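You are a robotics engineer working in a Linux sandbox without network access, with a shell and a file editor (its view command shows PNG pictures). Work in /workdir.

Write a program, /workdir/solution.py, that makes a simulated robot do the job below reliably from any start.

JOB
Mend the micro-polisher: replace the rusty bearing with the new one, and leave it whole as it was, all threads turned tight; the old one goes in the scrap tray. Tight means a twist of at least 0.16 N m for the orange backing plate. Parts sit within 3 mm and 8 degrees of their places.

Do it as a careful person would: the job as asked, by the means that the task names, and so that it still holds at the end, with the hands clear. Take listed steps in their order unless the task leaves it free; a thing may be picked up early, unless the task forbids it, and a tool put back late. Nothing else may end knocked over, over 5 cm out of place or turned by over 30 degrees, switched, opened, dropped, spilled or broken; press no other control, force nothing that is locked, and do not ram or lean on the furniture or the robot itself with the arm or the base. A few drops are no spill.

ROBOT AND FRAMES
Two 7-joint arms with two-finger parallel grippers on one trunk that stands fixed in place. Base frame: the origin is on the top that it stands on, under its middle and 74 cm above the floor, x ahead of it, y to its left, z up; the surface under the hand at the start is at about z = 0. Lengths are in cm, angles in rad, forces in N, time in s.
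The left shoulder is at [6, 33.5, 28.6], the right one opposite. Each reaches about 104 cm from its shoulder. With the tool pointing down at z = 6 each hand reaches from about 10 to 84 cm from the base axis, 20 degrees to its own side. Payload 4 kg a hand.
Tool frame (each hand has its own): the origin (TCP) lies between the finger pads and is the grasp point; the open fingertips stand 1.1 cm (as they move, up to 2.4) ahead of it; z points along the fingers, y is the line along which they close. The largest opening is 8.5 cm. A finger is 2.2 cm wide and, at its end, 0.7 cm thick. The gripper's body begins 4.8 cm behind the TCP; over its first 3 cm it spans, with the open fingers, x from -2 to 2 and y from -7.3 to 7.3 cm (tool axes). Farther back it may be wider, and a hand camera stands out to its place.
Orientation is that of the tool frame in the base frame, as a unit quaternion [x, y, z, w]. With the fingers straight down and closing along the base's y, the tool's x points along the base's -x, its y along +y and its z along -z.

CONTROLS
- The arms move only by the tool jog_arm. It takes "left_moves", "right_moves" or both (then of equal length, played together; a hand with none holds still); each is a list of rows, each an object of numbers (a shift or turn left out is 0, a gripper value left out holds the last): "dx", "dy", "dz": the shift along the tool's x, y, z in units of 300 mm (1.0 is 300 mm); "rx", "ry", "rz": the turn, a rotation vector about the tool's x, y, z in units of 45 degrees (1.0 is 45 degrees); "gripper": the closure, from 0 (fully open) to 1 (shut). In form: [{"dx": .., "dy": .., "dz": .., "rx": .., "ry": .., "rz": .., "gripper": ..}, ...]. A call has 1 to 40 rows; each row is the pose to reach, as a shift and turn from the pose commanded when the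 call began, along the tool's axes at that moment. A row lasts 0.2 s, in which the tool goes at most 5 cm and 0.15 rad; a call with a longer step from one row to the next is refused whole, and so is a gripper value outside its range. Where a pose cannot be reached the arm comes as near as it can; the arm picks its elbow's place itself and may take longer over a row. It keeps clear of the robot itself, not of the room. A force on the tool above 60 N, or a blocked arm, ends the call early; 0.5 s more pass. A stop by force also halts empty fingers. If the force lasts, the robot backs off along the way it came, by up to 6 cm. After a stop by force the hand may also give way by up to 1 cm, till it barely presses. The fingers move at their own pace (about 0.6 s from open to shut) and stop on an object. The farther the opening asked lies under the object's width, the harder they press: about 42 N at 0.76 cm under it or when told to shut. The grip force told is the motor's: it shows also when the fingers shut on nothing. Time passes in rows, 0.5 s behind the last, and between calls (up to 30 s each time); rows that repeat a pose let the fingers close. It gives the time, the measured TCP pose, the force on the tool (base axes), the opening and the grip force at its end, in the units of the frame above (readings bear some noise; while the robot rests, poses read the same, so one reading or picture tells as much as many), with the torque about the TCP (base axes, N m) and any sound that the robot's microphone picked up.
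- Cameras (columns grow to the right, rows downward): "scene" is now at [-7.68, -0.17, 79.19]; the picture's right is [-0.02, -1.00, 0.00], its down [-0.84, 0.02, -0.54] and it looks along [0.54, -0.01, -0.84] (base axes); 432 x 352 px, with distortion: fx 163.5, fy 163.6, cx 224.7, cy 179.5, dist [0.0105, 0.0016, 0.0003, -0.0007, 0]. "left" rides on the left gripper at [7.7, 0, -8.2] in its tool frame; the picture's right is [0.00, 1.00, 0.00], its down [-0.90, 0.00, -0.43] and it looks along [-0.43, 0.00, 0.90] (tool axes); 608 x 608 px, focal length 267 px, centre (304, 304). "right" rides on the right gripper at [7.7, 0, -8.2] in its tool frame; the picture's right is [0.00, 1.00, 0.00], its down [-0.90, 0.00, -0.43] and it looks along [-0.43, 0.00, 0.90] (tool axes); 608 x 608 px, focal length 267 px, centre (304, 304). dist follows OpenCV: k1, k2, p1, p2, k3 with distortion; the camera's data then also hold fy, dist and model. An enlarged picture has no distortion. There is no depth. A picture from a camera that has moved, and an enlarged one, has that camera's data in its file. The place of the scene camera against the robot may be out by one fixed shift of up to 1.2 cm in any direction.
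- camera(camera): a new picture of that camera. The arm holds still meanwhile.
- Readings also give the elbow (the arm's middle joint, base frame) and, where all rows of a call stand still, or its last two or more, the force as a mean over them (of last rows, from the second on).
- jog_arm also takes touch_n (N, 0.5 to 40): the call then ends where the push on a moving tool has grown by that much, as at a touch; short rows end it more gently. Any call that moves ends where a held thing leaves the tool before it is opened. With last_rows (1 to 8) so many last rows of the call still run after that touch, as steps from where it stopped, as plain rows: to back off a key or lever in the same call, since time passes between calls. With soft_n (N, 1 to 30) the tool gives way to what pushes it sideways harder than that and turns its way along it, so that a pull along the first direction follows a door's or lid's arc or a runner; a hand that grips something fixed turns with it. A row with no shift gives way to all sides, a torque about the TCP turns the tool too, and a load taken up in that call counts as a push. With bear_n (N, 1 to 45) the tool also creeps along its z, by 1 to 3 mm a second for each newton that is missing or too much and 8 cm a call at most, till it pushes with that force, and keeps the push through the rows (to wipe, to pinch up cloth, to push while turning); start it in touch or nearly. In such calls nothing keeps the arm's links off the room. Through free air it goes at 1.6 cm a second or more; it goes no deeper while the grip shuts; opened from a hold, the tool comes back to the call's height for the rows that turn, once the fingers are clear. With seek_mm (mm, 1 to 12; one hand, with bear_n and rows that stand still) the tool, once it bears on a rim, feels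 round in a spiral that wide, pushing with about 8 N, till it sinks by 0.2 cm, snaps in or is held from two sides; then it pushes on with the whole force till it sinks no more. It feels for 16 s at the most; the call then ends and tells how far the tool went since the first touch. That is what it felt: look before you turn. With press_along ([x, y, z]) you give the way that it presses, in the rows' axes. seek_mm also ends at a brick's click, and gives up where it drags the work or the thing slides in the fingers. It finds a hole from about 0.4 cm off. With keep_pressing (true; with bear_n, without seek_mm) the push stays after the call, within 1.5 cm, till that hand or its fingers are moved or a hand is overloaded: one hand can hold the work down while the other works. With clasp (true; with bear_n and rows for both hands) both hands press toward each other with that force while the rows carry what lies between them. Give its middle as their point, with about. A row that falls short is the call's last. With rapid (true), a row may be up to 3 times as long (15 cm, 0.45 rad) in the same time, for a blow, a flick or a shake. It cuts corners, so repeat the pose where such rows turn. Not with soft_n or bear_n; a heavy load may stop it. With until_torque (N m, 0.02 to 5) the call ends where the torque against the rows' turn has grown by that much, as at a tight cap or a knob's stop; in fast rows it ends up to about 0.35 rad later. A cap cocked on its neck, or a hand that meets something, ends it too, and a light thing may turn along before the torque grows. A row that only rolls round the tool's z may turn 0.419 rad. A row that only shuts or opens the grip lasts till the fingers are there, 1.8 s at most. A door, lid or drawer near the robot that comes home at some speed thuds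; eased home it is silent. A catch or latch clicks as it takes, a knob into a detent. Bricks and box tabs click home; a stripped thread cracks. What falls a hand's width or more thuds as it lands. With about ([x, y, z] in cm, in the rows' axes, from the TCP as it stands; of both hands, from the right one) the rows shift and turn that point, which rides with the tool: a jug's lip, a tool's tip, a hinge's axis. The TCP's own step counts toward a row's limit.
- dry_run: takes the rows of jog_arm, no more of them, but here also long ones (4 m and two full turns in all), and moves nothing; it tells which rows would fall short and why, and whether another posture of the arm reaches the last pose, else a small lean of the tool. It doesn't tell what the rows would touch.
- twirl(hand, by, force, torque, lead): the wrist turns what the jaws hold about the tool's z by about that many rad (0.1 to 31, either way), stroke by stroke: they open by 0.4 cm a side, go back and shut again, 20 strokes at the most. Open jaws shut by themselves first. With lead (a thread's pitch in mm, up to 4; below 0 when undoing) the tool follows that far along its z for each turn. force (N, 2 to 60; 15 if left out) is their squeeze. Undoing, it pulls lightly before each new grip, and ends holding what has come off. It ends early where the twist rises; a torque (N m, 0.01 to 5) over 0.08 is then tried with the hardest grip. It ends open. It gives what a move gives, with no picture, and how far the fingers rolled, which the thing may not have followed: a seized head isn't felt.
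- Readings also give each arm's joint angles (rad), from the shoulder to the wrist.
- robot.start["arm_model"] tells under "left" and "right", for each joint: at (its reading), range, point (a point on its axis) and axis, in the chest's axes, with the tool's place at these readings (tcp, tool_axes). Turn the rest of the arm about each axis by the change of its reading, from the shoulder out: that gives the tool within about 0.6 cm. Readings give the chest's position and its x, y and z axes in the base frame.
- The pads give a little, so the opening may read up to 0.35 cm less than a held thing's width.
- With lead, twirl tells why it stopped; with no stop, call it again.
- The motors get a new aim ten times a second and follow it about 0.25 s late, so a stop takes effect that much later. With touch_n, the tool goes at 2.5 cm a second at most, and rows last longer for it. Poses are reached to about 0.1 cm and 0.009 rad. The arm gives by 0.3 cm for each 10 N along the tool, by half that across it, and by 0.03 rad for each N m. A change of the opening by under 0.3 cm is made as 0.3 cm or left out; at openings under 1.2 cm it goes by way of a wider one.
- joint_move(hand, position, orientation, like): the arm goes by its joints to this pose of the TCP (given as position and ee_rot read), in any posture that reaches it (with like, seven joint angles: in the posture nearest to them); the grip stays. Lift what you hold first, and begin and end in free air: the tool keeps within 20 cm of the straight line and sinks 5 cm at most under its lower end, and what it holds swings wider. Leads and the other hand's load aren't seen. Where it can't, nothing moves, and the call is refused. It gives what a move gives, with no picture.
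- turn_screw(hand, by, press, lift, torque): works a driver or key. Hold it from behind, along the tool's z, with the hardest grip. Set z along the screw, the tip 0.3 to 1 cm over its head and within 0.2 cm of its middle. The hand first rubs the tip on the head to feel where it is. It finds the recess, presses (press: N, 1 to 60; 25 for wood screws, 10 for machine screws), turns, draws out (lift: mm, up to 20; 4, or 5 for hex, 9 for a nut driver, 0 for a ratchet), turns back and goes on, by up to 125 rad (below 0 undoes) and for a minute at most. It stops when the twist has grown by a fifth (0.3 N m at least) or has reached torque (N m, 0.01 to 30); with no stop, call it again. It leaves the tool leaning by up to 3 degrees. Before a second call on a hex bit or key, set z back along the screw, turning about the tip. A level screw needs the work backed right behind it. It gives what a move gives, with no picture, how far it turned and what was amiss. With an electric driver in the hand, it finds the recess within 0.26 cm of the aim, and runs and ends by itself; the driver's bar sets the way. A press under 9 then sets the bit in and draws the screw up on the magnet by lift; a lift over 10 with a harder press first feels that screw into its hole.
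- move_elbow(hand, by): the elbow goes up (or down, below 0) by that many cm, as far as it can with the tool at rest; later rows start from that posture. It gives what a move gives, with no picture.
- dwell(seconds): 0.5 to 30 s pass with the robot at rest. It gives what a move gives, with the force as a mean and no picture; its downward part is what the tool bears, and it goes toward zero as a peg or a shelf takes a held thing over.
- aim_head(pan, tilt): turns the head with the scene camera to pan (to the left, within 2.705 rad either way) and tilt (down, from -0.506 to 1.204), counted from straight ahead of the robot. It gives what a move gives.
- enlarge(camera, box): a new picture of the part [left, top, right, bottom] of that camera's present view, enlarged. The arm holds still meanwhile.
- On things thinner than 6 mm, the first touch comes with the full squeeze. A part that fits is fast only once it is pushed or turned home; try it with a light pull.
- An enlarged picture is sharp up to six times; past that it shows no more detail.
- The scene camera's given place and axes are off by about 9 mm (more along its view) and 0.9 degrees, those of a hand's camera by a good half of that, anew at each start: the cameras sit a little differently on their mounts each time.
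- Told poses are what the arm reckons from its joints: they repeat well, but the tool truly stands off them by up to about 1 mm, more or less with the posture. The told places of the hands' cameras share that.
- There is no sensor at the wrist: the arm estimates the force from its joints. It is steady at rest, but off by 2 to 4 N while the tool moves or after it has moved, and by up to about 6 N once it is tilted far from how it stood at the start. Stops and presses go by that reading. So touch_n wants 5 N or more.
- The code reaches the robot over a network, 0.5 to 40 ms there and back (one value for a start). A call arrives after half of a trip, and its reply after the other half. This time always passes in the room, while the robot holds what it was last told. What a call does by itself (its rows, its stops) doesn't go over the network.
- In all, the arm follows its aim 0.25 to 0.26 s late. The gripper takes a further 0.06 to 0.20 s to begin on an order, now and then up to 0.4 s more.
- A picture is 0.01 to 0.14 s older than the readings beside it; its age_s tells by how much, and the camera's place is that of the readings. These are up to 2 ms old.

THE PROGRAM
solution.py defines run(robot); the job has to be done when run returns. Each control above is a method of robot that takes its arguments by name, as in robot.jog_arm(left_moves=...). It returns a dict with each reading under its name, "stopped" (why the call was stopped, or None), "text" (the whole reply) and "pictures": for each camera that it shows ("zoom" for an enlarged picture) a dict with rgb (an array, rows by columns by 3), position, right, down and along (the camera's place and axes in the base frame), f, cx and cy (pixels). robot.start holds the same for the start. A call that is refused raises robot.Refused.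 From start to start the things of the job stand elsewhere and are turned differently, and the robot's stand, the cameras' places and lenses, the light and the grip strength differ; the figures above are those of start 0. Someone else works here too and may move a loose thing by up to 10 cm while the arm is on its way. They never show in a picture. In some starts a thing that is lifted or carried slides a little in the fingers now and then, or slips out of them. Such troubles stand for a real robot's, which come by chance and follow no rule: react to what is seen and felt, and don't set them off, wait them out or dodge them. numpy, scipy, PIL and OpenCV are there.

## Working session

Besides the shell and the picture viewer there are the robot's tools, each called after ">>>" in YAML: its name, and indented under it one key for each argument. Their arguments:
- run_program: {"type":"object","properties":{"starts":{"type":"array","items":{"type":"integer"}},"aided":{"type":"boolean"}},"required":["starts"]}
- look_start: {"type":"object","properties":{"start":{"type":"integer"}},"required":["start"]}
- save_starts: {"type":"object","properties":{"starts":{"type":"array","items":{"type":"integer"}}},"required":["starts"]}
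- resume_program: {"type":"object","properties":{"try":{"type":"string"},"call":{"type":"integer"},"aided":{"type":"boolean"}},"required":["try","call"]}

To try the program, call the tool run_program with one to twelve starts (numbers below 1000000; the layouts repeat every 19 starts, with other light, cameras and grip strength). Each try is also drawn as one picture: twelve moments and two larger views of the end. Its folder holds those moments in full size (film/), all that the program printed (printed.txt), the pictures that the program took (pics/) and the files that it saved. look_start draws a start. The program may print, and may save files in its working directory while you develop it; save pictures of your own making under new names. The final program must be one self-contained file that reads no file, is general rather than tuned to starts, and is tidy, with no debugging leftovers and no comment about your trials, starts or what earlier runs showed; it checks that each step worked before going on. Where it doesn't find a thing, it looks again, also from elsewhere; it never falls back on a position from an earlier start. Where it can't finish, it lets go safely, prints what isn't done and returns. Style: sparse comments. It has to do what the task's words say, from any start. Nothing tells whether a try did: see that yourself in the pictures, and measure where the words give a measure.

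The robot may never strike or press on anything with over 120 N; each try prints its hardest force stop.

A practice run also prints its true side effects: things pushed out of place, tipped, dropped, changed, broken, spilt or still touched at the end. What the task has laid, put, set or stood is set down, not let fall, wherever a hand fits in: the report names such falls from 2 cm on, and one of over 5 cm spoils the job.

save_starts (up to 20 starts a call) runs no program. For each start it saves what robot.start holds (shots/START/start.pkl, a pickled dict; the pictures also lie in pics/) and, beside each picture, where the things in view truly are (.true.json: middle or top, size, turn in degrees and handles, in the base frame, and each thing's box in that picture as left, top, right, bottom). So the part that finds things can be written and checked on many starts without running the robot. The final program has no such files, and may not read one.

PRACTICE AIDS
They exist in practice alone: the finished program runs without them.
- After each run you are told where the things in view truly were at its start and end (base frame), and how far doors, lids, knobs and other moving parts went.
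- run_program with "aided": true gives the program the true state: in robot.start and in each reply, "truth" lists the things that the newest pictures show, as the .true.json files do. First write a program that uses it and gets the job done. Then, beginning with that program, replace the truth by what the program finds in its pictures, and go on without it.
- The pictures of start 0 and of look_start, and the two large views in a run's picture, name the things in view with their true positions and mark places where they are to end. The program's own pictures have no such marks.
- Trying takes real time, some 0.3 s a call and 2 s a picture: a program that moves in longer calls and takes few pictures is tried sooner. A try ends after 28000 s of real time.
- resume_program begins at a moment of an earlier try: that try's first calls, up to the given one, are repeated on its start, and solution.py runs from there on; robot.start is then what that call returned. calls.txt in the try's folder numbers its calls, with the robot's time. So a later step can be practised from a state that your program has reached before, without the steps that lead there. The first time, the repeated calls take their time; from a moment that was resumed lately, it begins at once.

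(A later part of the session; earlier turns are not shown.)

```bash
cd /workdir && for s in 60 68 72 73; do echo "== $s"; python - <<E
import re
L=[l.split() for l in open('runs/037_start$s/calls.txt')]
out=[];prev=0
for l in L:
    t=float(l[1]); k=l[3]
    out.append((l[0],k[:3] if k!='jog_arm' else '',round(t-prev,1),t)); prev=t
s=''
for n,k,d,t in out:
    if int(n)>=180:
        s+= (f"\n[{n} {t:.0f}s {k}] " if k else f"{d} ")
print(s)
E
done
```

```text
== 60
1.3 1.7 2.6 1.3 0.7 1.1 1.5 1.5 1.5 0.9 0.7 
[191 338s enl] 2.7 0.7 2.1 0.7 1.1 2.9 2.9 0.8 1.7 1.3 1.7 2.5 1.3 0.7 1.1 1.5 1.5 1.5 0.9 0.7 
[212 369s enl] 3.2 0.8 2.4 0.8 1.3 2.9 2.9 0.8 1.1 1.5 1.7 2.4 1.1 0.7 1.2 1.5 2.0 1.5 1.4 1.2 0.9 0.7 
[235 403s enl] 3.6 0.7 2.9 0.7 1.3 1.1 1.7 1.7 1.7 1.7 1.7 1.7 2.6 0.8 1.3 1.7 2.2 1.1 0.7 1.1 1.5 1.3 2.0 0.9 0.7 
[261 441s enl] 3.3 1.5 3.3 0.7 1.8 2.9 2.9 2.9 1.0 1.7 1.3 1.7 2.2 1.2 0.7 1.1 2.1 1.5 1.5 1.1 1.5 1.5 1.3 1.7 1.0 0.7 
[288 485s enl] 3.8 0.9 3.5 0.7 1.3 1.1 4.1 4.1 2.6 0.7 0.7 1.3 4.1 4.1 4.1 4.1 4.2 4.1 1.7 1.7 0.7 1.9 
[311 541s cam] 1.6 1.1 1.7 2.5 1.1 0.9 0.7 0.7 
[320 551s enl] 1.4 1.4 1.7 0.7 1.5 0.7 
[327 558s enl] 1.1 2.3 0.7 1.3 1.6 1.4 1.1 0.7 
[336 569s enl] 0.9 
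[338 570s enl] 1.1 0.7 0.7 3.6 3.5 1.7 1.5 0.7 0.7 
[348 584s enl] 6.7 1.3 3.3 3.6 1.5 1.7 0.9 0.7 
[357 604s enl] 4.3 0.9 1.9 1.5 0.7 
[363 613s enl] 3.0 0.7 1.8 1.5 1.5 1.6 0.7 
[371 624s enl] 1.0 
[373 625s enl] 1.1 0.7 4.5 4.0 3.5 1.7 1.1 0.7 0.7 
[383 643s enl] 3.9 0.9 2.1 1.3 0.7 
[389 652s enl] 1.2 2.3 0.7 1.3 1.5 1.4 2.0 0.7 
[398 663s enl] 1.0 
[400 664s enl] 1.1 2.6 1.1 1.5 2.0 1.5 2.1 3.5 1.9 1.0 0.7 0.7 
[413 683s enl] 2.4 1.3 2.3 2.9 1.5 1.7 0.9 0.7 0.7 
[423 698s enl] 3.6 1.0 1.3 4.5 2.0 0.7 
[430 711s enl] 1.7 2.6 0.7 1.3 2.2 1.3 1.5 0.7 
[439 723s enl] 1.0 
[441 724s enl] 1.2 4.6 1.5 3.5 2.2 1.4 0.7 0.7 
[450 740s enl] 3.3 0.9 4.5 2.1 0.7 
[456 751s enl] 2.8 0.7 1.1 1.5 2.0 2.3 0.7 
[464 762s enl] 1.0 
[466 763s enl] 1.3 4.3 3.5 1.5 0.7 0.7 0.7 
[474 776s enl] 2.9 1.6 1.0 1.8 1.1 0.7 
[481 785s enl] 3.9 0.7 1.3 1.5 2.1 2.7 0.7 
[489 798s enl] 1.0 
[491 799s enl] 1.0 2.8 1.1 2.1 1.5 3.9 2.2 3.7 0.7 1.8 3.8 1.6 3.8 0.7 1.8 6.4 1.6 3.7 0.7 1.3 3.5 1.1 3.7 2.0 3.6 1.7 3.8 0.7 1.8 3.5 1.5 3.7 1.8 3.5 1.1 3.7 1.8 3.9 1.4 3.7 1.8 3.5 1.1 3.7 1.6 4.9 2.0 3.7 1.8 4.9 1.5 3.7 0.7 1.8 2.7 1.1 2.0 1.6 1.5 0.7 0.7 0.7 0.7 1.1 0.7 0.7 
[558 948s enl] 2.1 0.7 1.3 0.7 1.3 0.8 
[565 954s enl] 3.3 0.7 1.9 1.3 1.7 0.9 1.5 0.7 
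[574 966s enl] 1.3 1.3 1.5 1.4 0.8 
[580 973s enl] 1.1 3.0 0.6 1.4 1.5 1.3 1.1 0.7 
[589 984s enl] 2.0 0.7 0.7 2.3 3.6 1.7 1.4 0.8 0.7 
[599 997s enl] 1.8 2.2 2.8 1.6 1.7 0.7 0.7 0.7 
[608 1010s enl] 2.0 1.3 
[611 1016s joi] 2.5 1.9 1.5 
[615 1030s joi] 
== 68
0.9 2.7 1.3 1.8 2.5 1.3 1.5 1.1 1.5 1.6 1.3 2.7 1.1 0.7 
[194 350s enl] 3.4 0.7 0.7 2.6 0.7 2.0 3.0 2.9 1.1 2.3 1.4 1.7 2.6 1.1 0.8 1.1 1.5 1.5 2.2 2.2 1.5 1.5 2.9 1.3 
[219 399s joi] 1.6 2.1 1.5 
[223 409s joi] 
[224 412s joi] 
[225 414s joi] 
[226 414s cam] 
[227 414s cam] 
[228 416s joi] 
[229 418s joi] 
[230 418s cam] 
[231 418s cam] 1.8 
[233 423s joi] 0.9 
[235 427s joi] 
[236 431s joi] 1.5 0.9 0.7 
[240 434s enl] 3.7 0.9 
[243 443s joi] 1.5 
[245 450s joi] 1.5 4.9 2.8 1.3 1.1 1.6 1.5 
[253 468s joi] 1.7 1.1 0.7 
[257 472s enl] 3.6 1.5 1.6 1.0 1.0 0.7 
[264 481s enl] 3.3 1.5 0.7 2.9 0.7 1.4 1.1 1.7 1.7 1.8 1.7 1.7 0.9 2.1 1.3 1.8 2.5 1.3 0.7 1.1 1.5 1.6 1.3 1.5 0.9 0.7 
[291 520s enl] 4.0 0.7 3.3 0.7 1.9 2.9 2.9 2.9 1.2 2.1 2.0 1.8 2.6 1.1 1.4 1.2 1.5 1.5 1.5 1.6 2.0 2.0 1.5 2.1 0.9 0.7 
[318 568s enl] 4.3 0.7 3.5 0.8 1.1 1.1 1.5 4.1 4.2 1.5 0.7 1.6 4.2 4.1 4.1 4.1 1.8 1.7 0.7 1.7 
[339 616s cam] 2.2 1.3 1.7 2.6 1.1 1.6 0.8 0.7 
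[348 628s enl] 1.3 1.3 2.2 1.6 1.3 0.8 
[355 636s enl] 2.5 0.7 1.3 1.6 1.3 1.7 0.7 
[363 646s enl] 1.0 
[365 647s enl] 1.3 0.7 0.7 3.4 3.6 1.7 0.9 0.8 0.7 
[375 661s enl] 3.4 1.3 2.4 1.3 1.5 1.3 1.0 0.7 
[384 674s enl] 3.5 1.0 2.6 2.1 0.7 
[390 684s enl] 3.0 0.7 1.8 1.5 1.4 2.1 0.7 
[398 695s enl] 1.0 
[400 696s enl] 1.3 0.7 0.8 4.5 4.1 3.5 1.8 0.9 0.7 0.7 
[411 715s enl] 4.3 0.9 1.4 1.3 0.7 
[417 724s enl] 2.8 0.8 1.1 1.5 1.3 1.4 0.7 
[425 733s enl] 1.0 
[427 734s enl] 1.1 0.8 2.3 1.2 1.5 1.5 1.5 1.5 2.2 1.1 14.9 3.6 1.5 0.9 0.8 0.7 
[444 772s enl] 3.0 1.3 2.1 2.9 1.5 1.3 1.0 0.7 
[453 785s enl] 3.1 1.0 2.3 1.3 0.8 
[459 794s enl] 1.4 2.6 0.7 1.3 1.5 1.5 2.1 0.8 
[468 806s enl] 1.0 
[470 807s enl] 1.3 0.7 0.8 4.5 1.5 3.5 1.9 1.0 0.7 0.7 
[481 823s enl] 3.2 1.0 2.5 2.1 1.5 
[487 834s enl] 1.3 0.7 2.3 0.7 1.3 1.6 1.3 1.9 0.7 
[497 845s enl] 1.1 
[499 846s enl] 1.1 0.8 4.1 3.5 1.6 0.7 0.7 0.7 
[508 860s enl] 2.4 0.9 1.3 1.1 0.7 
[514 866s enl] 1.1 2.7 0.8 1.8 1.5 1.5 2.6 0.7 
[523 879s enl] 1.1 
[525 880s enl] 1.1 0.7 0.7 2.9 1.1 2.0 1.5 1.5 1.6 3.8 1.5 3.7 0.8 1.6 4.0 1.6 3.7 0.7 1.3 3.9 1.5 3.7 1.8 4.8 1.1 3.7 1.6 3.5 1.2 3.7 1.8 4.3 1.6 3.7 1.3 4.4 1.1 3.7 1.8 4.3 1.1 3.8 1.6 3.5 1.3 3.8 1.6 5.3 1.5 3.8 1.6 6.5 1.3 3.7 1.9 3.2 1.1 1.5 1.5 1.5 1.6 2.0 0.7 0.7 1.2 0.7 0.7 0.7 
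[594 1034s enl] 2.0 0.7 1.7 1.1 0.8 
[600 1040s enl] 1.2 2.9 0.7 1.9 1.0 1.5 1.3 1.5 0.7 
[610 1053s enl] 1.3 0.8 0.7 2.2 1.1 4.0 1.7 0.7 0.7 0.7 
[621 1067s enl] 1.8 2.0 2.9 1.5 1.5 0.8 0.7 
[629 1078s enl] 2.0 1.2 
[632 1085s joi] 2.5 2.1 1.3 
[636 1096s joi] 
== 72
1.7 2.4 1.1 0.9 1.1 1.5 1.5 1.3 1.3 0.9 0.7 
[191 332s enl] 3.3 0.7 2.5 0.7 1.3 2.9 2.9 0.7 1.6 1.4 1.7 2.8 1.6 0.7 1.1 1.5 1.5 1.5 1.5 2.1 1.6 1.6 0.7 
[215 370s enl] 3.7 0.7 2.9 0.7 1.5 1.1 1.7 1.7 1.7 1.7 1.7 0.8 1.7 1.3 1.7 2.3 1.8 0.7 1.1 1.5 1.3 1.9 0.7 0.9 0.7 
[241 408s enl] 3.9 0.7 3.3 0.7 1.8 2.9 2.9 2.9 0.8 1.7 1.3 1.7 2.5 1.1 0.7 1.1 2.0 1.5 1.5 1.5 1.4 2.5 1.7 0.7 
[266 450s enl] 4.2 0.7 3.5 0.7 1.3 1.1 4.1 4.1 2.0 0.8 0.7 1.3 4.1 4.1 4.1 4.1 4.9 4.8 1.7 0.9 2.2 1.3 1.7 2.5 1.6 0.9 0.8 1.4 3.0 1.3 1.5 
[298 522s enl] 1.2 0.7 2.1 0.7 1.3 1.5 1.3 1.6 0.8 
[308 533s enl] 0.9 
[310 534s enl] 1.1 3.4 3.5 2.2 0.9 0.7 0.7 
[318 546s enl] 3.8 1.3 2.5 2.9 1.5 1.7 0.9 0.7 0.7 
[328 562s enl] 4.3 0.9 2.5 1.4 0.7 
[334 572s enl] 3.0 0.8 1.6 1.6 2.1 2.4 1.5 
[342 585s enl] 1.0 
[344 586s enl] 1.2 4.5 3.8 3.5 1.7 0.9 0.7 0.7 
[353 603s enl] 3.7 0.9 1.7 1.3 0.7 
[359 612s enl] 2.8 0.7 1.8 1.5 1.5 2.3 0.7 
[367 623s enl] 0.9 
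[369 624s enl] 1.8 0.7 2.7 1.1 2.0 1.5 1.5 1.5 2.1 3.5 1.9 1.7 1.4 1.5 
[384 649s enl] 2.6 1.4 2.1 2.9 1.5 1.7 0.9 0.7 0.7 
[394 663s enl] 3.1 1.0 1.6 2.2 0.7 
[400 672s enl] 1.4 2.3 0.7 1.8 1.5 1.5 1.5 0.7 
[409 683s enl] 1.0 
[411 684s enl] 1.1 0.7 4.5 1.6 3.5 1.5 0.9 0.7 0.7 
[421 699s enl] 3.3 1.0 1.3 1.4 0.7 
[427 707s enl] 2.8 0.7 1.3 1.5 1.3 1.4 0.7 
[435 717s enl] 1.0 
[437 718s enl] 1.1 4.6 3.5 1.7 0.7 0.7 0.7 
[445 731s enl] 2.8 0.9 1.9 1.2 1.5 
[451 739s enl] 1.2 2.7 0.7 1.8 1.5 1.4 2.5 0.7 
[460 752s enl] 1.0 
[462 752s enl] 1.0 0.7 0.7 2.7 1.2 1.5 1.5 1.5 3.8 1.1 3.8 0.7 1.8 3.8 1.6 3.6 0.7 1.8 3.9 1.7 3.7 1.3 3.9 1.1 3.7 1.8 3.5 1.1 3.7 1.8 4.3 1.1 3.7 1.8 3.9 1.3 3.7 1.8 4.0 1.3 3.7 0.7 1.8 3.7 1.0 3.8 1.6 6.1 1.1 3.7 0.7 1.8 4.9 1.3 3.7 1.8 2.7 1.1 1.5 1.5 1.5 1.5 0.7 0.7 0.7 0.7 0.7 1.3 0.9 0.7 
[533 902s enl] 2.4 0.8 2.7 1.3 0.7 0.7 
[540 910s enl] 1.2 2.9 0.7 2.0 1.5 2.0 3.3 0.7 
[549 925s enl] 1.2 2.1 3.5 1.1 0.9 0.7 0.7 
[557 935s enl] 1.7 1.9 2.9 2.0 1.3 0.7 0.7 
[565 946s enl] 2.0 1.3 
[568 952s joi] 2.5 4.1 1.8 
[572 970s joi] 1.4 
[574 975s joi] 1.5 1.3 0.7 
[578 978s enl] 1.2 2.3 0.7 1.3 1.5 1.3 3.3 
[586 990s cam] 2.2 1.1 1.7 2.5 1.2 0.7 0.6 0.8 
[595 1001s enl] 2.6 1.3 
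[598 1008s joi] 
== 73
1.8 2.8 1.1 1.4 1.1 1.6 1.3 1.4 0.9 0.7 
[190 337s enl] 2.4 0.8 2.1 0.7 1.3 3.0 2.9 1.0 1.7 1.3 1.7 2.6 1.4 0.7 1.1 1.6 1.5 1.7 0.9 0.7 
[211 368s enl] 3.4 0.7 2.6 0.9 1.8 2.9 3.0 0.9 2.5 1.3 1.8 2.6 1.1 0.8 1.1 2.1 1.5 1.5 3.3 0.9 1.5 
[233 406s enl] 3.3 0.7 3.0 0.7 1.9 1.1 1.7 1.7 1.8 1.7 1.7 1.7 2.5 2.1 1.7 2.7 1.4 0.7 1.1 1.6 2.0 2.5 1.0 1.4 
[258 448s enl] 4.1 0.8 0.7 3.4 0.7 1.8 2.9 3.0 2.9 0.9 2.2 1.3 1.7 2.6 1.3 0.8 1.1 1.5 1.6 1.5 1.5 1.4 2.5 0.9 0.9 0.8 
[285 493s enl] 4.4 0.7 3.5 0.8 1.6 1.1 4.2 4.1 2.4 0.7 0.7 1.2 4.1 4.1 4.2 4.1 4.1 1.8 1.7 0.7 2.4 
[307 546s cam] 1.5 1.1 1.9 2.5 1.9 0.9 0.7 0.8 
[316 557s enl] 1.5 1.3 2.3 1.3 1.5 
[322 565s enl] 1.1 2.4 0.7 1.4 1.5 1.5 1.3 0.7 
[331 575s enl] 1.0 
[333 576s enl] 1.1 3.6 3.6 2.0 0.9 0.7 0.7 
[341 589s enl] 3.9 1.3 2.0 2.9 1.6 1.7 1.0 0.7 0.7 
[351 605s enl] 4.3 1.0 0.9 2.4 1.3 0.7 
[358 616s enl] 3.0 0.8 1.8 1.5 1.5 2.4 0.9 0.7 
[367 628s enl] 0.9 
[369 629s enl] 1.1 4.5 3.8 3.5 1.8 1.0 0.8 0.7 
[378 646s enl] 4.3 1.0 1.7 1.4 0.7 
[384 656s enl] 2.8 0.8 1.3 1.5 1.3 1.9 0.8 
[392 666s enl] 0.9 
[394 667s enl] 1.1 2.4 1.2 1.5 1.5 1.6 2.1 3.5 2.0 0.9 0.8 0.7 
[407 686s enl] 2.9 1.3 2.4 2.9 1.5 1.8 0.9 0.8 0.7 
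[417 701s enl] 3.7 0.9 2.7 1.4 0.8 
[423 711s enl] 1.6 2.5 0.7 1.7 1.5 1.5 3.3 0.7 
[432 724s enl] 1.0 
[434 726s enl] 1.9 0.7 0.8 4.5 1.6 3.5 1.8 1.7 0.7 0.7 
[445 743s enl] 2.7 1.0 1.7 1.5 0.7 
[451 751s enl] 1.2 2.3 0.8 1.3 1.5 1.4 1.7 0.7 
[460 762s enl] 1.1 
[462 763s enl] 1.2 4.4 3.5 1.6 0.7 0.7 0.8 
[470 776s enl] 2.8 0.9 1.6 1.3 0.8 
[476 783s enl] 1.2 2.7 0.8 1.8 1.5 1.4 2.1 0.8 
[485 796s enl] 1.0 
[487 797s enl] 1.1 2.8 1.2 1.5 1.5 1.6 1.5 3.8 1.6 3.7 0.8 1.6 4.2 1.6 3.7 0.8 1.3 4.7 1.6 3.7 0.7 1.8 4.0 1.7 3.8 1.6 3.5 1.2 3.7 1.3 3.6 1.7 3.7 1.9 4.3 1.5 3.8 1.8 3.5 1.2 3.7 1.8 3.8 1.7 3.8 0.7 1.8 4.9 1.2 3.7 1.8 5.0 1.3 3.7 1.7 2.8 1.2 1.5 1.5 1.6 0.7 0.7 0.7 0.8 1.3 0.7 0.8 
[555 946s enl] 2.1 0.7 1.6 0.7 1.2 0.7 
[562 953s enl] 3.4 0.8 2.2 2.1 1.5 1.3 2.2 0.7 
[571 967s enl] 1.2 0.9 2.1 3.5 1.8 0.7 0.8 0.7 
[580 979s enl] 1.3 1.3 2.2 2.9 1.5 1.8 1.4 0.8 0.7 
[590 993s enl] 2.1 1.1 
[593 999s joi] 2.6 1.9 1.5 
[597 1013s joi] 
```

```bash
cd /workdir && python - <<'E'
from PIL import Image
import glob
rows=[]
for s in (60,68,72,73):
    fs=sorted(glob.glob(f'runs/037_start{s}/pics/*zoom*.png'))
    n={60:['357','383','423','450','474','558','608'],68:['384','411','453','481','508','594','629'],72:['328','353','394','421','445','533','565'],73:['351','378','417','445','470','555','590']}[s]
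    print(s,len(fs),[f.split('/')[-1] for f in fs[-3:]])
E
ls runs/037_start72/pics | tail -30
```

```text
60 52 ['644_zoom.png', '654_zoom.png', '663_zoom.png']
68 51 ['665_zoom.png', '677_zoom.png', '685_zoom.png']
72 50 ['620_zoom.png', '633_zoom.png', '651_zoom.png']
73 50 ['625_zoom.png', '634_zoom.png', '644_zoom.png']
476_zoom.json
476_zoom.png
484_zoom.json
484_zoom.png
486_zoom.json
486_zoom.png
495_zoom.json
495_zoom.png
501_zoom.json
501_zoom.png
510_zoom.json
510_zoom.png
512_zoom.json
512_zoom.png
587_zoom.json
587_zoom.png
594_zoom.json
594_zoom.png
603_zoom.json
603_zoom.png
611_zoom.json
611_zoom.png
620_zoom.json
620_zoom.png
633_zoom.json
633_zoom.png
641_left.json
641_left.png
651_zoom.json
651_zoom.png
```

```bash
cd /workdir && python - <<'E'
from PIL import Image, ImageDraw
import glob
S=200
rows=[]
for s in (60,68,72,73):
    fs=sorted(glob.glob(f'runs/037_start{s}/pics/*zoom*.png'))[-28:]
    rows.append(fs)
W=Image.new('RGB',(14*130,8*130))
for r,fs in enumerate(rows):
    for i,f in enumerate(fs):
        im=Image.open(f).convert('RGB').resize((130,130),Image.LANCZOS)
        ImageDraw.Draw(im).text((2,2),f.split('/')[-1][:3],fill=(255,0,0))
        W.paste(im,((i%14)*130,(2*r+i//14)*130))
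W.save('tmp/v.png')
E
```

```text
(no output)
```

View /workdir/tmp/v.png

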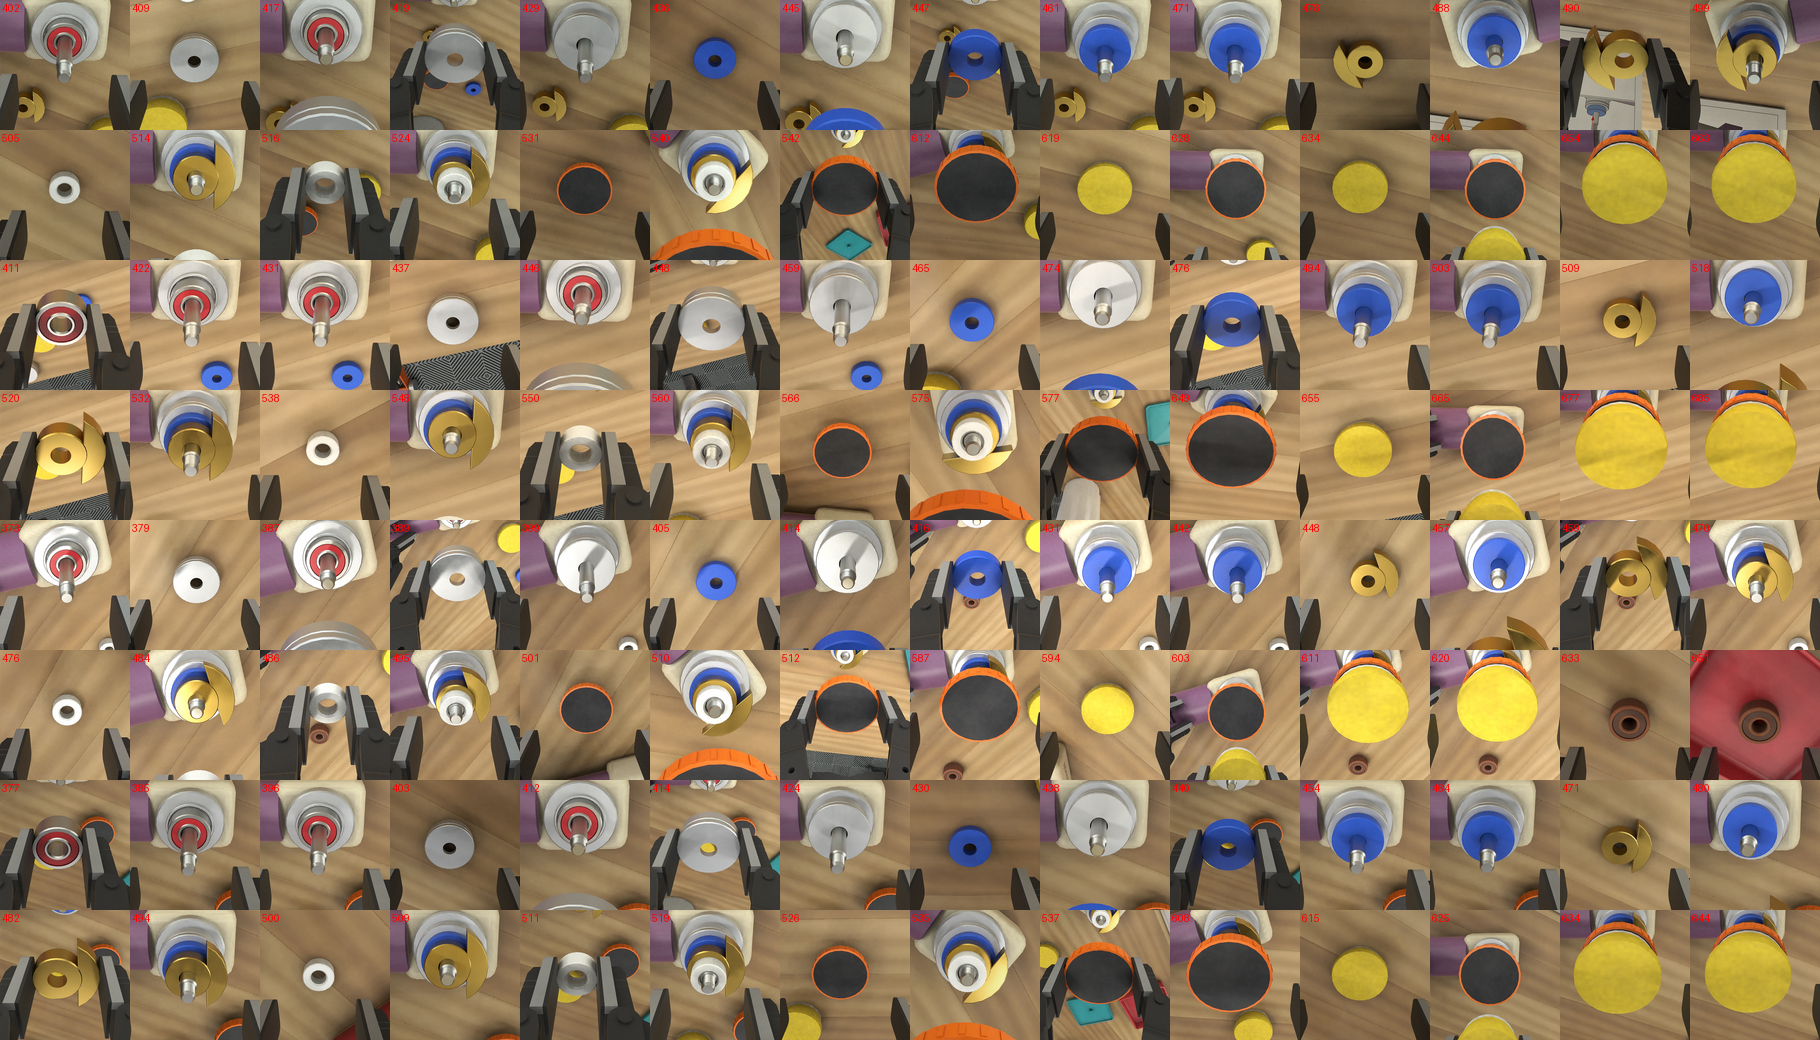

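>>> run_program:
  starts: [71,75,78,82]

```text
start 71: the program ran to its end; ended at 1044 s after 611 calls; force stops 0; side effects: none; picture: runs/038_start71/film.png
truly, at the start (base frame, cm): micro-polisher middle [41.4, -4.8, 5.8], turned -61.0 degrees; new bearing middle [63.9, -6.7, 1.1], turned 20.0 degrees; bearing cover middle [46.1, -13.4, 6.8], turned -61.0 degrees; blue dust seal middle [46.1, -13.4, 8.0], turned -61.0 degrees; brass counterweight middle [46.3, -13.9, 9.0], turned -61.0 degrees; orange backing plate middle [46.1, -13.4, 11.9], turned -61.0 degrees; yellow foam pad middle [46.1, -13.4, 14.2], turned -61.0 degrees; scrap tray top [67.0, 8.8, 0.4], turned -3.0 degrees; polisher leaflet middle [43.0, 29.1, 13.3], turned 0.0 degrees; scrap tray middle [67.0, 8.8, 1.2], turned -3.0 degrees; teal parts tray middle [63.9, -6.7, 0.6], turned 20.0 degrees
truly, at the end (base frame, cm): micro-polisher middle [41.7, -5.1, 5.8], turned -61.0 degrees; bearing cover middle [46.4, -13.8, 6.8], turned -66.0 degrees; blue dust seal middle [46.4, -13.7, 8.0], turned -77.0 degrees; brass counterweight middle [46.7, -14.1, 9.0], turned -61.0 degrees; white spacer middle [46.4, -13.6, 10.0], turned -47.0 degrees; orange backing plate middle [46.4, -13.7, 11.9], turned 25.0 degrees; yellow foam pad middle [46.4, -13.7, 14.2], turned -63.0 degrees; rusty bearing middle [67.2, 9.0, 1.1], turned -61.0 degrees; scrap tray top [67.0, 8.8, 0.4], turned -3.0 degrees; garage door section middle [51.1, 57.6, 42.7], turned to -0.0 degrees (shut 0.0, open 95.0)
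truly, parts that move: garage door section turns from 0 (shut) to 95 (open) degrees: -0 at the start, -0 to -0 on the way, -0 at the end

start 75: the program ran to its end; ended at 1305 s after 777 calls; force stops 0; side effects: none; picture: runs/038_start75/film.png
truly, at the start (base frame, cm): micro-polisher middle [23.0, 20.6, 5.8], turned -66.0 degrees; new bearing middle [18.2, -15.8, 1.1], turned -102.0 degrees; bearing cover middle [27.0, 11.6, 6.8], turned -66.0 degrees; blue dust seal middle [27.0, 11.6, 8.0], turned -66.0 degrees; brass counterweight middle [27.2, 11.2, 9.0], turned -66.0 degrees; white spacer middle [27.0, 11.6, 10.0], turned -66.0 degrees; orange backing plate middle [27.0, 11.6, 11.9], turned -66.0 degrees; yellow foam pad middle [27.0, 11.6, 14.2], turned -66.0 degrees; scrap tray top [32.6, -24.3, 0.4], turned -90.0 degrees; polisher leaflet middle [55.7, 7.4, 13.3], turned -89.0 degrees; scrap tray middle [32.6, -24.3, 1.2], turned -90.0 degrees; teal parts tray middle [18.2, -15.8, 0.6], turned -102.0 degrees
truly, at the end (base frame, cm): micro-polisher middle [24.3, 21.4, 5.8], turned -82.0 degrees; bearing cover middle [25.7, 11.7, 6.8], turned -3.0 degrees; blue dust seal middle [25.7, 11.7, 8.0], turned -90.0 degrees; brass counterweight middle [25.8, 11.2, 9.0], turned -80.0 degrees; orange backing plate middle [25.7, 11.7, 11.9], turned -10.0 degrees; yellow foam pad middle [25.0, 0.0, 1.0], turned -66.0 degrees; rusty bearing middle [32.7, -24.6, 1.1], turned -60.0 degrees; scrap tray top [32.6, -24.3, 0.4], turned -90.0 degrees
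truly, parts that move: garage door section turns from 0 (shut) to 95 (open) degrees: -0 at the start, -0 to -0 on the way, -0 at the end
Stopped: the polisher could not be held down. Not done: fit the backing plate; fit the foam pad; leave the rusty bearing in the scrap tray, hands clear.

start 78: the program ran to its end; ended at 1022 s after 602 calls; force stops 0; side effects: none; picture: runs/038_start78/film.png
truly, at the start (base frame, cm): micro-polisher middle [44.6, 8.1, 5.8], turned -128.0 degrees; new bearing middle [18.4, 6.2, 1.1], turned -163.0 degrees; bearing cover middle [38.5, 0.4, 6.8], turned -128.0 degrees; blue dust seal middle [38.5, 0.4, 8.0], turned -128.0 degrees; brass counterweight middle [38.2, 0.0, 9.0], turned -128.0 degrees; orange backing plate middle [38.5, 0.4, 11.9], turned -128.0 degrees; yellow foam pad middle [38.5, 0.4, 14.2], turned -128.0 degrees; scrap tray top [12.2, -10.3, 0.4], turned 176.0 degrees; polisher leaflet middle [41.2, -28.2, 13.3], turned -180.0 degrees; teal parts tray middle [18.4, 6.2, 0.6], turned -163.0 degrees; garage door section middle [28.9, -57.6, 42.7], turned to -0.0 degrees (shut 0.0, open 95.0); scrap tray middle [12.2, -10.3, 1.2], turned 176.0 degrees
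truly, at the end (base frame, cm): micro-polisher middle [45.1, 7.8, 5.8], turned -128.0 degrees; bearing cover middle [39.1, 0.1, 6.8], turned -122.0 degrees; brass counterweight middle [38.8, -0.3, 9.0], turned -128.0 degrees; orange backing plate middle [39.1, 0.1, 11.9], turned -66.0 degrees; yellow foam pad middle [39.1, 0.1, 14.2], turned -116.0 degrees; rusty bearing middle [11.9, -10.6, 1.1], turned -126.0 degrees; scrap tray top [12.2, -10.3, 0.4], turned 176.0 degrees; garage door section middle [28.9, -57.6, 42.7], turned to -0.0 degrees (shut 0.0, open 95.0)
truly, parts that move: garage door section turns from 0 (shut) to 95 (open) degrees: -0 at the start, -0 to -0 on the way, -0 at the end

start 82: the program ran to its end; ended at 998 s after 597 calls; force stops 0; side effects: none; picture: runs/038_start82/film.png
truly, at the start (base frame, cm): micro-polisher middle [33.4, -2.2, 5.8], turned 10.0 degrees; new bearing middle [58.0, -5.0, 1.1], turned 13.0 degrees; bearing cover middle [43.1, -0.5, 6.8], turned 10.0 degrees; blue dust seal middle [43.1, -0.5, 8.0], turned 10.0 degrees; brass counterweight middle [43.6, -0.4, 9.0], turned 10.0 degrees; orange backing plate middle [43.1, -0.5, 11.9], turned 10.0 degrees; yellow foam pad middle [43.1, -0.5, 14.2], turned 10.0 degrees; scrap tray top [68.4, 8.4, 0.4], turned -3.0 degrees; polisher leaflet middle [48.4, 31.2, 13.3], turned 2.0 degrees; teal parts tray middle [58.0, -5.0, 0.6], turned 13.0 degrees; garage door section middle [51.1, 57.6, 42.7], turned to -0.0 degrees (shut 0.0, open 95.0); scrap tray middle [68.4, 8.4, 1.2], turned -3.0 degrees
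truly, at the end (base frame, cm): micro-polisher middle [33.8, -2.0, 5.8], turned 10.0 degrees; new bearing middle [43.4, -0.2, 6.3], turned -4.0 degrees; bearing cover middle [43.4, -0.2, 6.8], turned 2.0 degrees; blue dust seal middle [43.4, -0.2, 8.0], turned 3.0 degrees; brass counterweight middle [43.9, -0.1, 9.0], turned 10.0 degrees; orange backing plate middle [43.4, -0.2, 11.9], turned 96.0 degrees; yellow foam pad middle [43.4, -0.2, 14.2], turned 4.0 degrees; rusty bearing middle [68.5, 8.9, 1.1], turned 15.0 degrees; scrap tray top [68.4, 8.4, 0.4], turned -3.0 degrees; garage door section middle [51.1, 57.6, 42.7], turned to -0.0 degrees (shut 0.0, open 95.0); garage door section middle [51.0, 58.3, 88.5], turned to 0.0 degrees (shut 0.0, open 95.0)
truly, parts that move: garage door section turns from 0 (shut) to 95 (open) degrees: -0 at the start, -0 to -0 on the way, 0 at the end; garage door section turns from 0 (shut) to 95 (open) degrees: -0 at the start, -0 to -0 on the way, -0 at the end; garage door section turns from 0 (shut) to 95 (open) degrees: 0 at the start, 0 to 0 on the way, 0 at the end
```

```bash
cd /workdir && cat runs/038_start75/printed.txt; python - <<E
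L=[l.split() for l in open('runs/038_start75/calls.txt')]
out=[];prev=0
for l in L:
    t=float(l[1]); k=l[3]
    out.append((l[0],k[:3] if k!='jog_arm' else '',round(t-prev,1),t)); prev=t
s=''
for n,k,d,t in out:
    if int(n)>=60:
        s+= (f"\n[{n} {t:.0f}s {k}] " if k else f"{d} ")
print(s)
E
ls runs/038_start75/pics | grep png | tr '\n' ' '
```

```text
Stopped: the polisher could not be held down. Not done: fit the backing plate; fit the foam pad; leave the rusty bearing in the scrap tray, hands clear.

[60 96s joi] 1.3 
[62 102s joi] 1.6 1.3 0.7 
[66 105s enl] 1.2 2.1 0.7 1.1 1.5 1.4 2.1 1.3 1.7 2.3 1.1 0.9 2.1 1.2 
[81 129s joi] 1.5 
[83 138s joi] 1.5 5.1 2.5 1.0 1.1 1.5 
[90 154s joi] 1.5 0.7 0.7 
[94 157s enl] 1.7 1.5 0.8 0.6 0.8 
[100 163s enl] 1.7 0.7 1.1 0.7 1.9 1.1 2.9 0.7 1.2 1.2 1.8 2.0 1.3 0.7 1.1 1.5 1.5 1.5 1.2 0.7 0.7 
[122 190s enl] 1.9 1.1 1.7 0.7 1.6 1.1 3.5 1.3 3.7 1.8 3.5 1.1 3.7 1.3 3.5 1.3 3.7 1.8 3.6 1.1 3.7 1.3 3.5 1.3 3.7 1.8 3.5 1.1 3.7 1.8 3.5 1.6 3.7 1.8 3.5 1.7 3.8 1.8 3.5 1.3 3.7 1.8 3.5 1.3 3.8 1.8 3.6 1.5 3.7 1.4 3.5 2.9 0.9 3.1 1.4 1.8 2.5 1.3 0.9 1.1 1.5 1.5 1.3 0.9 0.7 
[188 336s enl] 2.5 0.7 2.1 0.7 1.3 2.9 2.9 0.8 1.1 1.3 1.7 2.8 1.5 0.7 1.1 1.5 1.3 1.2 0.9 0.7 
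[209 366s enl] 2.8 0.7 2.5 0.7 1.1 2.9 2.9 0.7 2.1 2.0 2.5 2.4 1.1 0.7 1.1 1.5 1.6 1.4 2.1 0.9 1.4 
[231 401s enl] 3.4 0.7 2.9 0.7 1.3 1.1 1.7 1.7 1.7 1.7 1.7 1.0 1.7 1.5 1.7 2.4 1.3 0.7 1.1 1.5 1.3 2.5 0.9 1.4 
[256 438s enl] 3.8 0.7 3.3 0.7 1.8 2.9 2.9 2.9 0.7 2.5 2.1 1.7 2.5 1.1 0.7 1.1 1.5 1.5 2.0 1.5 2.1 2.9 2.0 1.1 1.4 
[282 486s enl] 4.1 0.7 3.5 0.7 1.3 1.1 4.1 4.1 2.0 0.7 0.7 1.6 4.1 4.1 4.1 4.1 1.7 1.7 0.7 2.0 
[303 533s cam] 1.5 1.1 1.7 2.5 1.4 0.9 0.7 0.6 
[312 543s enl] 1.4 1.3 2.6 1.3 0.7 
[318 550s enl] 3.0 2.3 0.7 1.1 1.5 1.3 1.1 0.7 
[327 562s enl] 1.1 
[329 563s enl] 1.0 0.8 3.5 3.5 2.1 0.9 0.7 0.7 
[338 576s enl] 3.7 1.3 1.9 2.9 1.5 1.6 0.9 0.7 0.7 
[348 592s enl] 4.2 0.9 1.9 4.5 1.7 0.7 
[355 606s enl] 3.0 0.7 1.6 1.5 1.4 1.6 0.7 
[363 616s enl] 0.9 
[365 617s enl] 1.3 1.3 1.9 2.7 1.4 0.6 1.2 1.3 2.7 1.3 0.7 
[377 633s enl] 2.9 0.7 1.8 1.5 1.5 2.7 0.7 
[385 645s enl] 1.0 
[387 646s enl] 1.1 4.5 4.2 3.5 1.7 0.9 0.7 0.7 
[396 663s enl] 3.7 0.9 1.7 1.3 0.7 
[402 672s enl] 2.8 0.6 1.4 1.5 1.3 1.8 0.7 
[410 682s enl] 1.0 
[412 683s enl] 1.3 2.4 1.1 1.5 1.5 1.5 2.1 1.1 16.7 1.1 2.1 3.5 1.5 0.9 0.7 0.7 
[429 722s enl] 2.7 1.3 2.2 2.9 1.5 1.8 0.9 0.7 0.7 
[439 737s enl] 3.4 0.9 1.5 1.3 0.7 
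[445 745s enl] 1.4 2.3 0.7 1.1 1.5 1.3 1.5 0.7 
[454 756s enl] 0.9 
[456 756s enl] 1.1 0.7 4.7 1.5 3.5 1.7 0.9 0.7 0.7 
[466 772s enl] 3.2 1.0 1.9 1.3 0.7 
[472 780s enl] 1.2 2.3 0.7 1.1 1.6 2.1 1.9 1.4 
[481 792s enl] 1.0 
[483 793s enl] 1.1 0.7 0.7 4.3 3.5 1.7 0.8 0.7 0.7 
[493 808s enl] 2.6 0.9 1.4 1.0 0.7 
[499 814s enl] 1.4 2.7 0.7 1.3 1.5 2.1 3.9 0.7 
[508 828s enl] 0.9 
[510 829s enl] 1.0 0.7 2.7 1.1 1.5 1.5 3.8 1.6 3.7 0.7 1.3 3.8 1.5 3.7 0.7 1.8 3.8 1.5 3.7 0.7 1.8 3.5 1.3 3.7 1.6 3.5 1.4 3.6 1.7 3.5 1.3 3.7 1.3 3.6 1.1 3.7 1.6 3.6 1.3 3.7 1.6 5.1 1.1 3.7 1.6 5.7 1.1 3.7 1.6 4.9 1.1 3.7 1.8 2.8 1.1 1.5 1.1 1.9 1.8 0.8 1.1 1.5 1.9 0.9 1.1 1.1 0.7 1.8 0.9 1.1 1.5 1.6 0.7 0.7 1.6 0.9 1.1 1.1 0.7 1.3 0.9 1.1 1.1 0.7 0.7 1.6 0.9 1.1 1.3 0.7 1.3 1.0 1.1 1.1 0.7 1.3 0.9 1.1 1.5 1.1 0.7 1.8 0.9 1.1 1.5 0.7 1.3 1.0 1.1 1.3 0.7 1.8 0.9 1.1 1.5 1.1 0.7 1.6 0.8 1.1 1.3 0.7 1.8 1.5 0.7 0.7 
[637 1042s enl] 4.1 0.7 
[640 1047s enl] 3.9 1.5 1.2 
[644 1057s joi] 2.5 2.1 1.5 
[648 1070s joi] 
[649 1072s joi] 
[650 1074s joi] 
[651 1074s cam] 
[652 1074s cam] 
[653 1076s joi] 
[654 1078s joi] 
[655 1078s cam] 
[656 1078s cam] 1.8 
[658 1083s joi] 0.9 
[660 1087s joi] 
[661 1091s joi] 1.5 0.9 0.7 
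[665 1094s enl] 1.0 0.7 
[668 1096s enl] 6.6 0.9 
[671 1108s joi] 1.5 
[673 1116s joi] 1.5 5.0 2.7 1.1 1.1 1.5 
[680 1134s joi] 1.5 0.9 0.7 
[684 1137s enl] 1.0 0.7 
[687 1138s enl] 6.6 0.9 
[690 1150s joi] 2.5 1.9 1.5 
[694 1162s joi] 1.7 
[696 1165s joi] 0.9 
[698 1167s joi] 
[699 1169s joi] 
[700 1171s joi] 
[701 1171s cam] 
[702 1171s cam] 
[703 1173s joi] 
[704 1175s joi] 
[705 1175s cam] 
[706 1175s cam] 1.7 
[708 1180s joi] 0.9 
[710 1184s joi] 
[711 1188s joi] 1.5 0.9 0.7 
[715 1192s enl] 0.9 0.7 
[718 1193s enl] 5.8 0.9 
[721 1204s joi] 1.3 
[723 1212s joi] 1.5 5.1 2.6 1.1 1.1 1.5 
[730 1229s joi] 1.5 0.9 0.7 
[734 1232s enl] 0.9 0.7 
[737 1234s enl] 6.8 0.9 
[740 1245s joi] 2.5 2.0 1.5 
[744 1258s joi] 1.6 
[746 1260s joi] 0.9 
[748 1262s joi] 
[749 1264s joi] 
[750 1266s joi] 
[751 1266s cam] 
[752 1266s cam] 
[753 1268s joi] 
[754 1270s joi] 
[755 1270s cam] 
[756 1270s cam] 1.7 
[758 1275s joi] 0.9 
[760 1279s joi] 
[761 1284s joi] 1.5 0.9 0.7 
[765 1287s enl] 1.0 0.7 
[768 1288s enl] 6.0 0.9 
[771 1299s joi] 0.9 0.9 
[774 1302s joi] 0.9 0.9 
[777 1304s joi] 
000_left.png 000_right.png 000_scene.png 007_left.png 008_right.png 011_left.png 012_right.png 024_zoom.png 028_zoom.png 031_zoom.png 035_zoom.png 038_zoom.png 051_zoom.png 054_zoom.png 058_zoom.png 061_zoom.png 065_zoom.png 080_zoom.png 115_zoom.png 121_zoom.png 146_zoom.png 222_zoom.png 245_zoom.png 268_zoom.png 295_zoom.png 323_zoom.png 346_right.png 355_zoom.png 361_zoom.png 371_zoom.png 373_zoom.png 382_zoom.png 393_zoom.png 400_zoom.png 408_zoom.png 410_zoom.png 423_zoom.png 431_zoom.png 433_zoom.png 443_zoom.png 449_zoom.png 457_zoom.png 459_zoom.png 477_zoom.png 488_zoom.png 494_zoom.png 503_zoom.png 505_zoom.png 516_zoom.png 522_zoom.png 531_zoom.png 533_zoom.png 543_zoom.png 550_zoom.png 559_zoom.png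 561_zoom.png 692_zoom.png 695_zoom.png 707_left.png 708_right.png 711_left.png 712_right.png 721_zoom.png 724_zoom.png 741_zoom.png 744_zoom.png 758_left.png 759_right.png 763_left.png 764_right.png 773_zoom.png 776_zoom.png 792_zoom.png 795_zoom.png 810_left.png 811_right.png 814_left.png 815_right.png 824_zoom.png 827_zoom.png 
```

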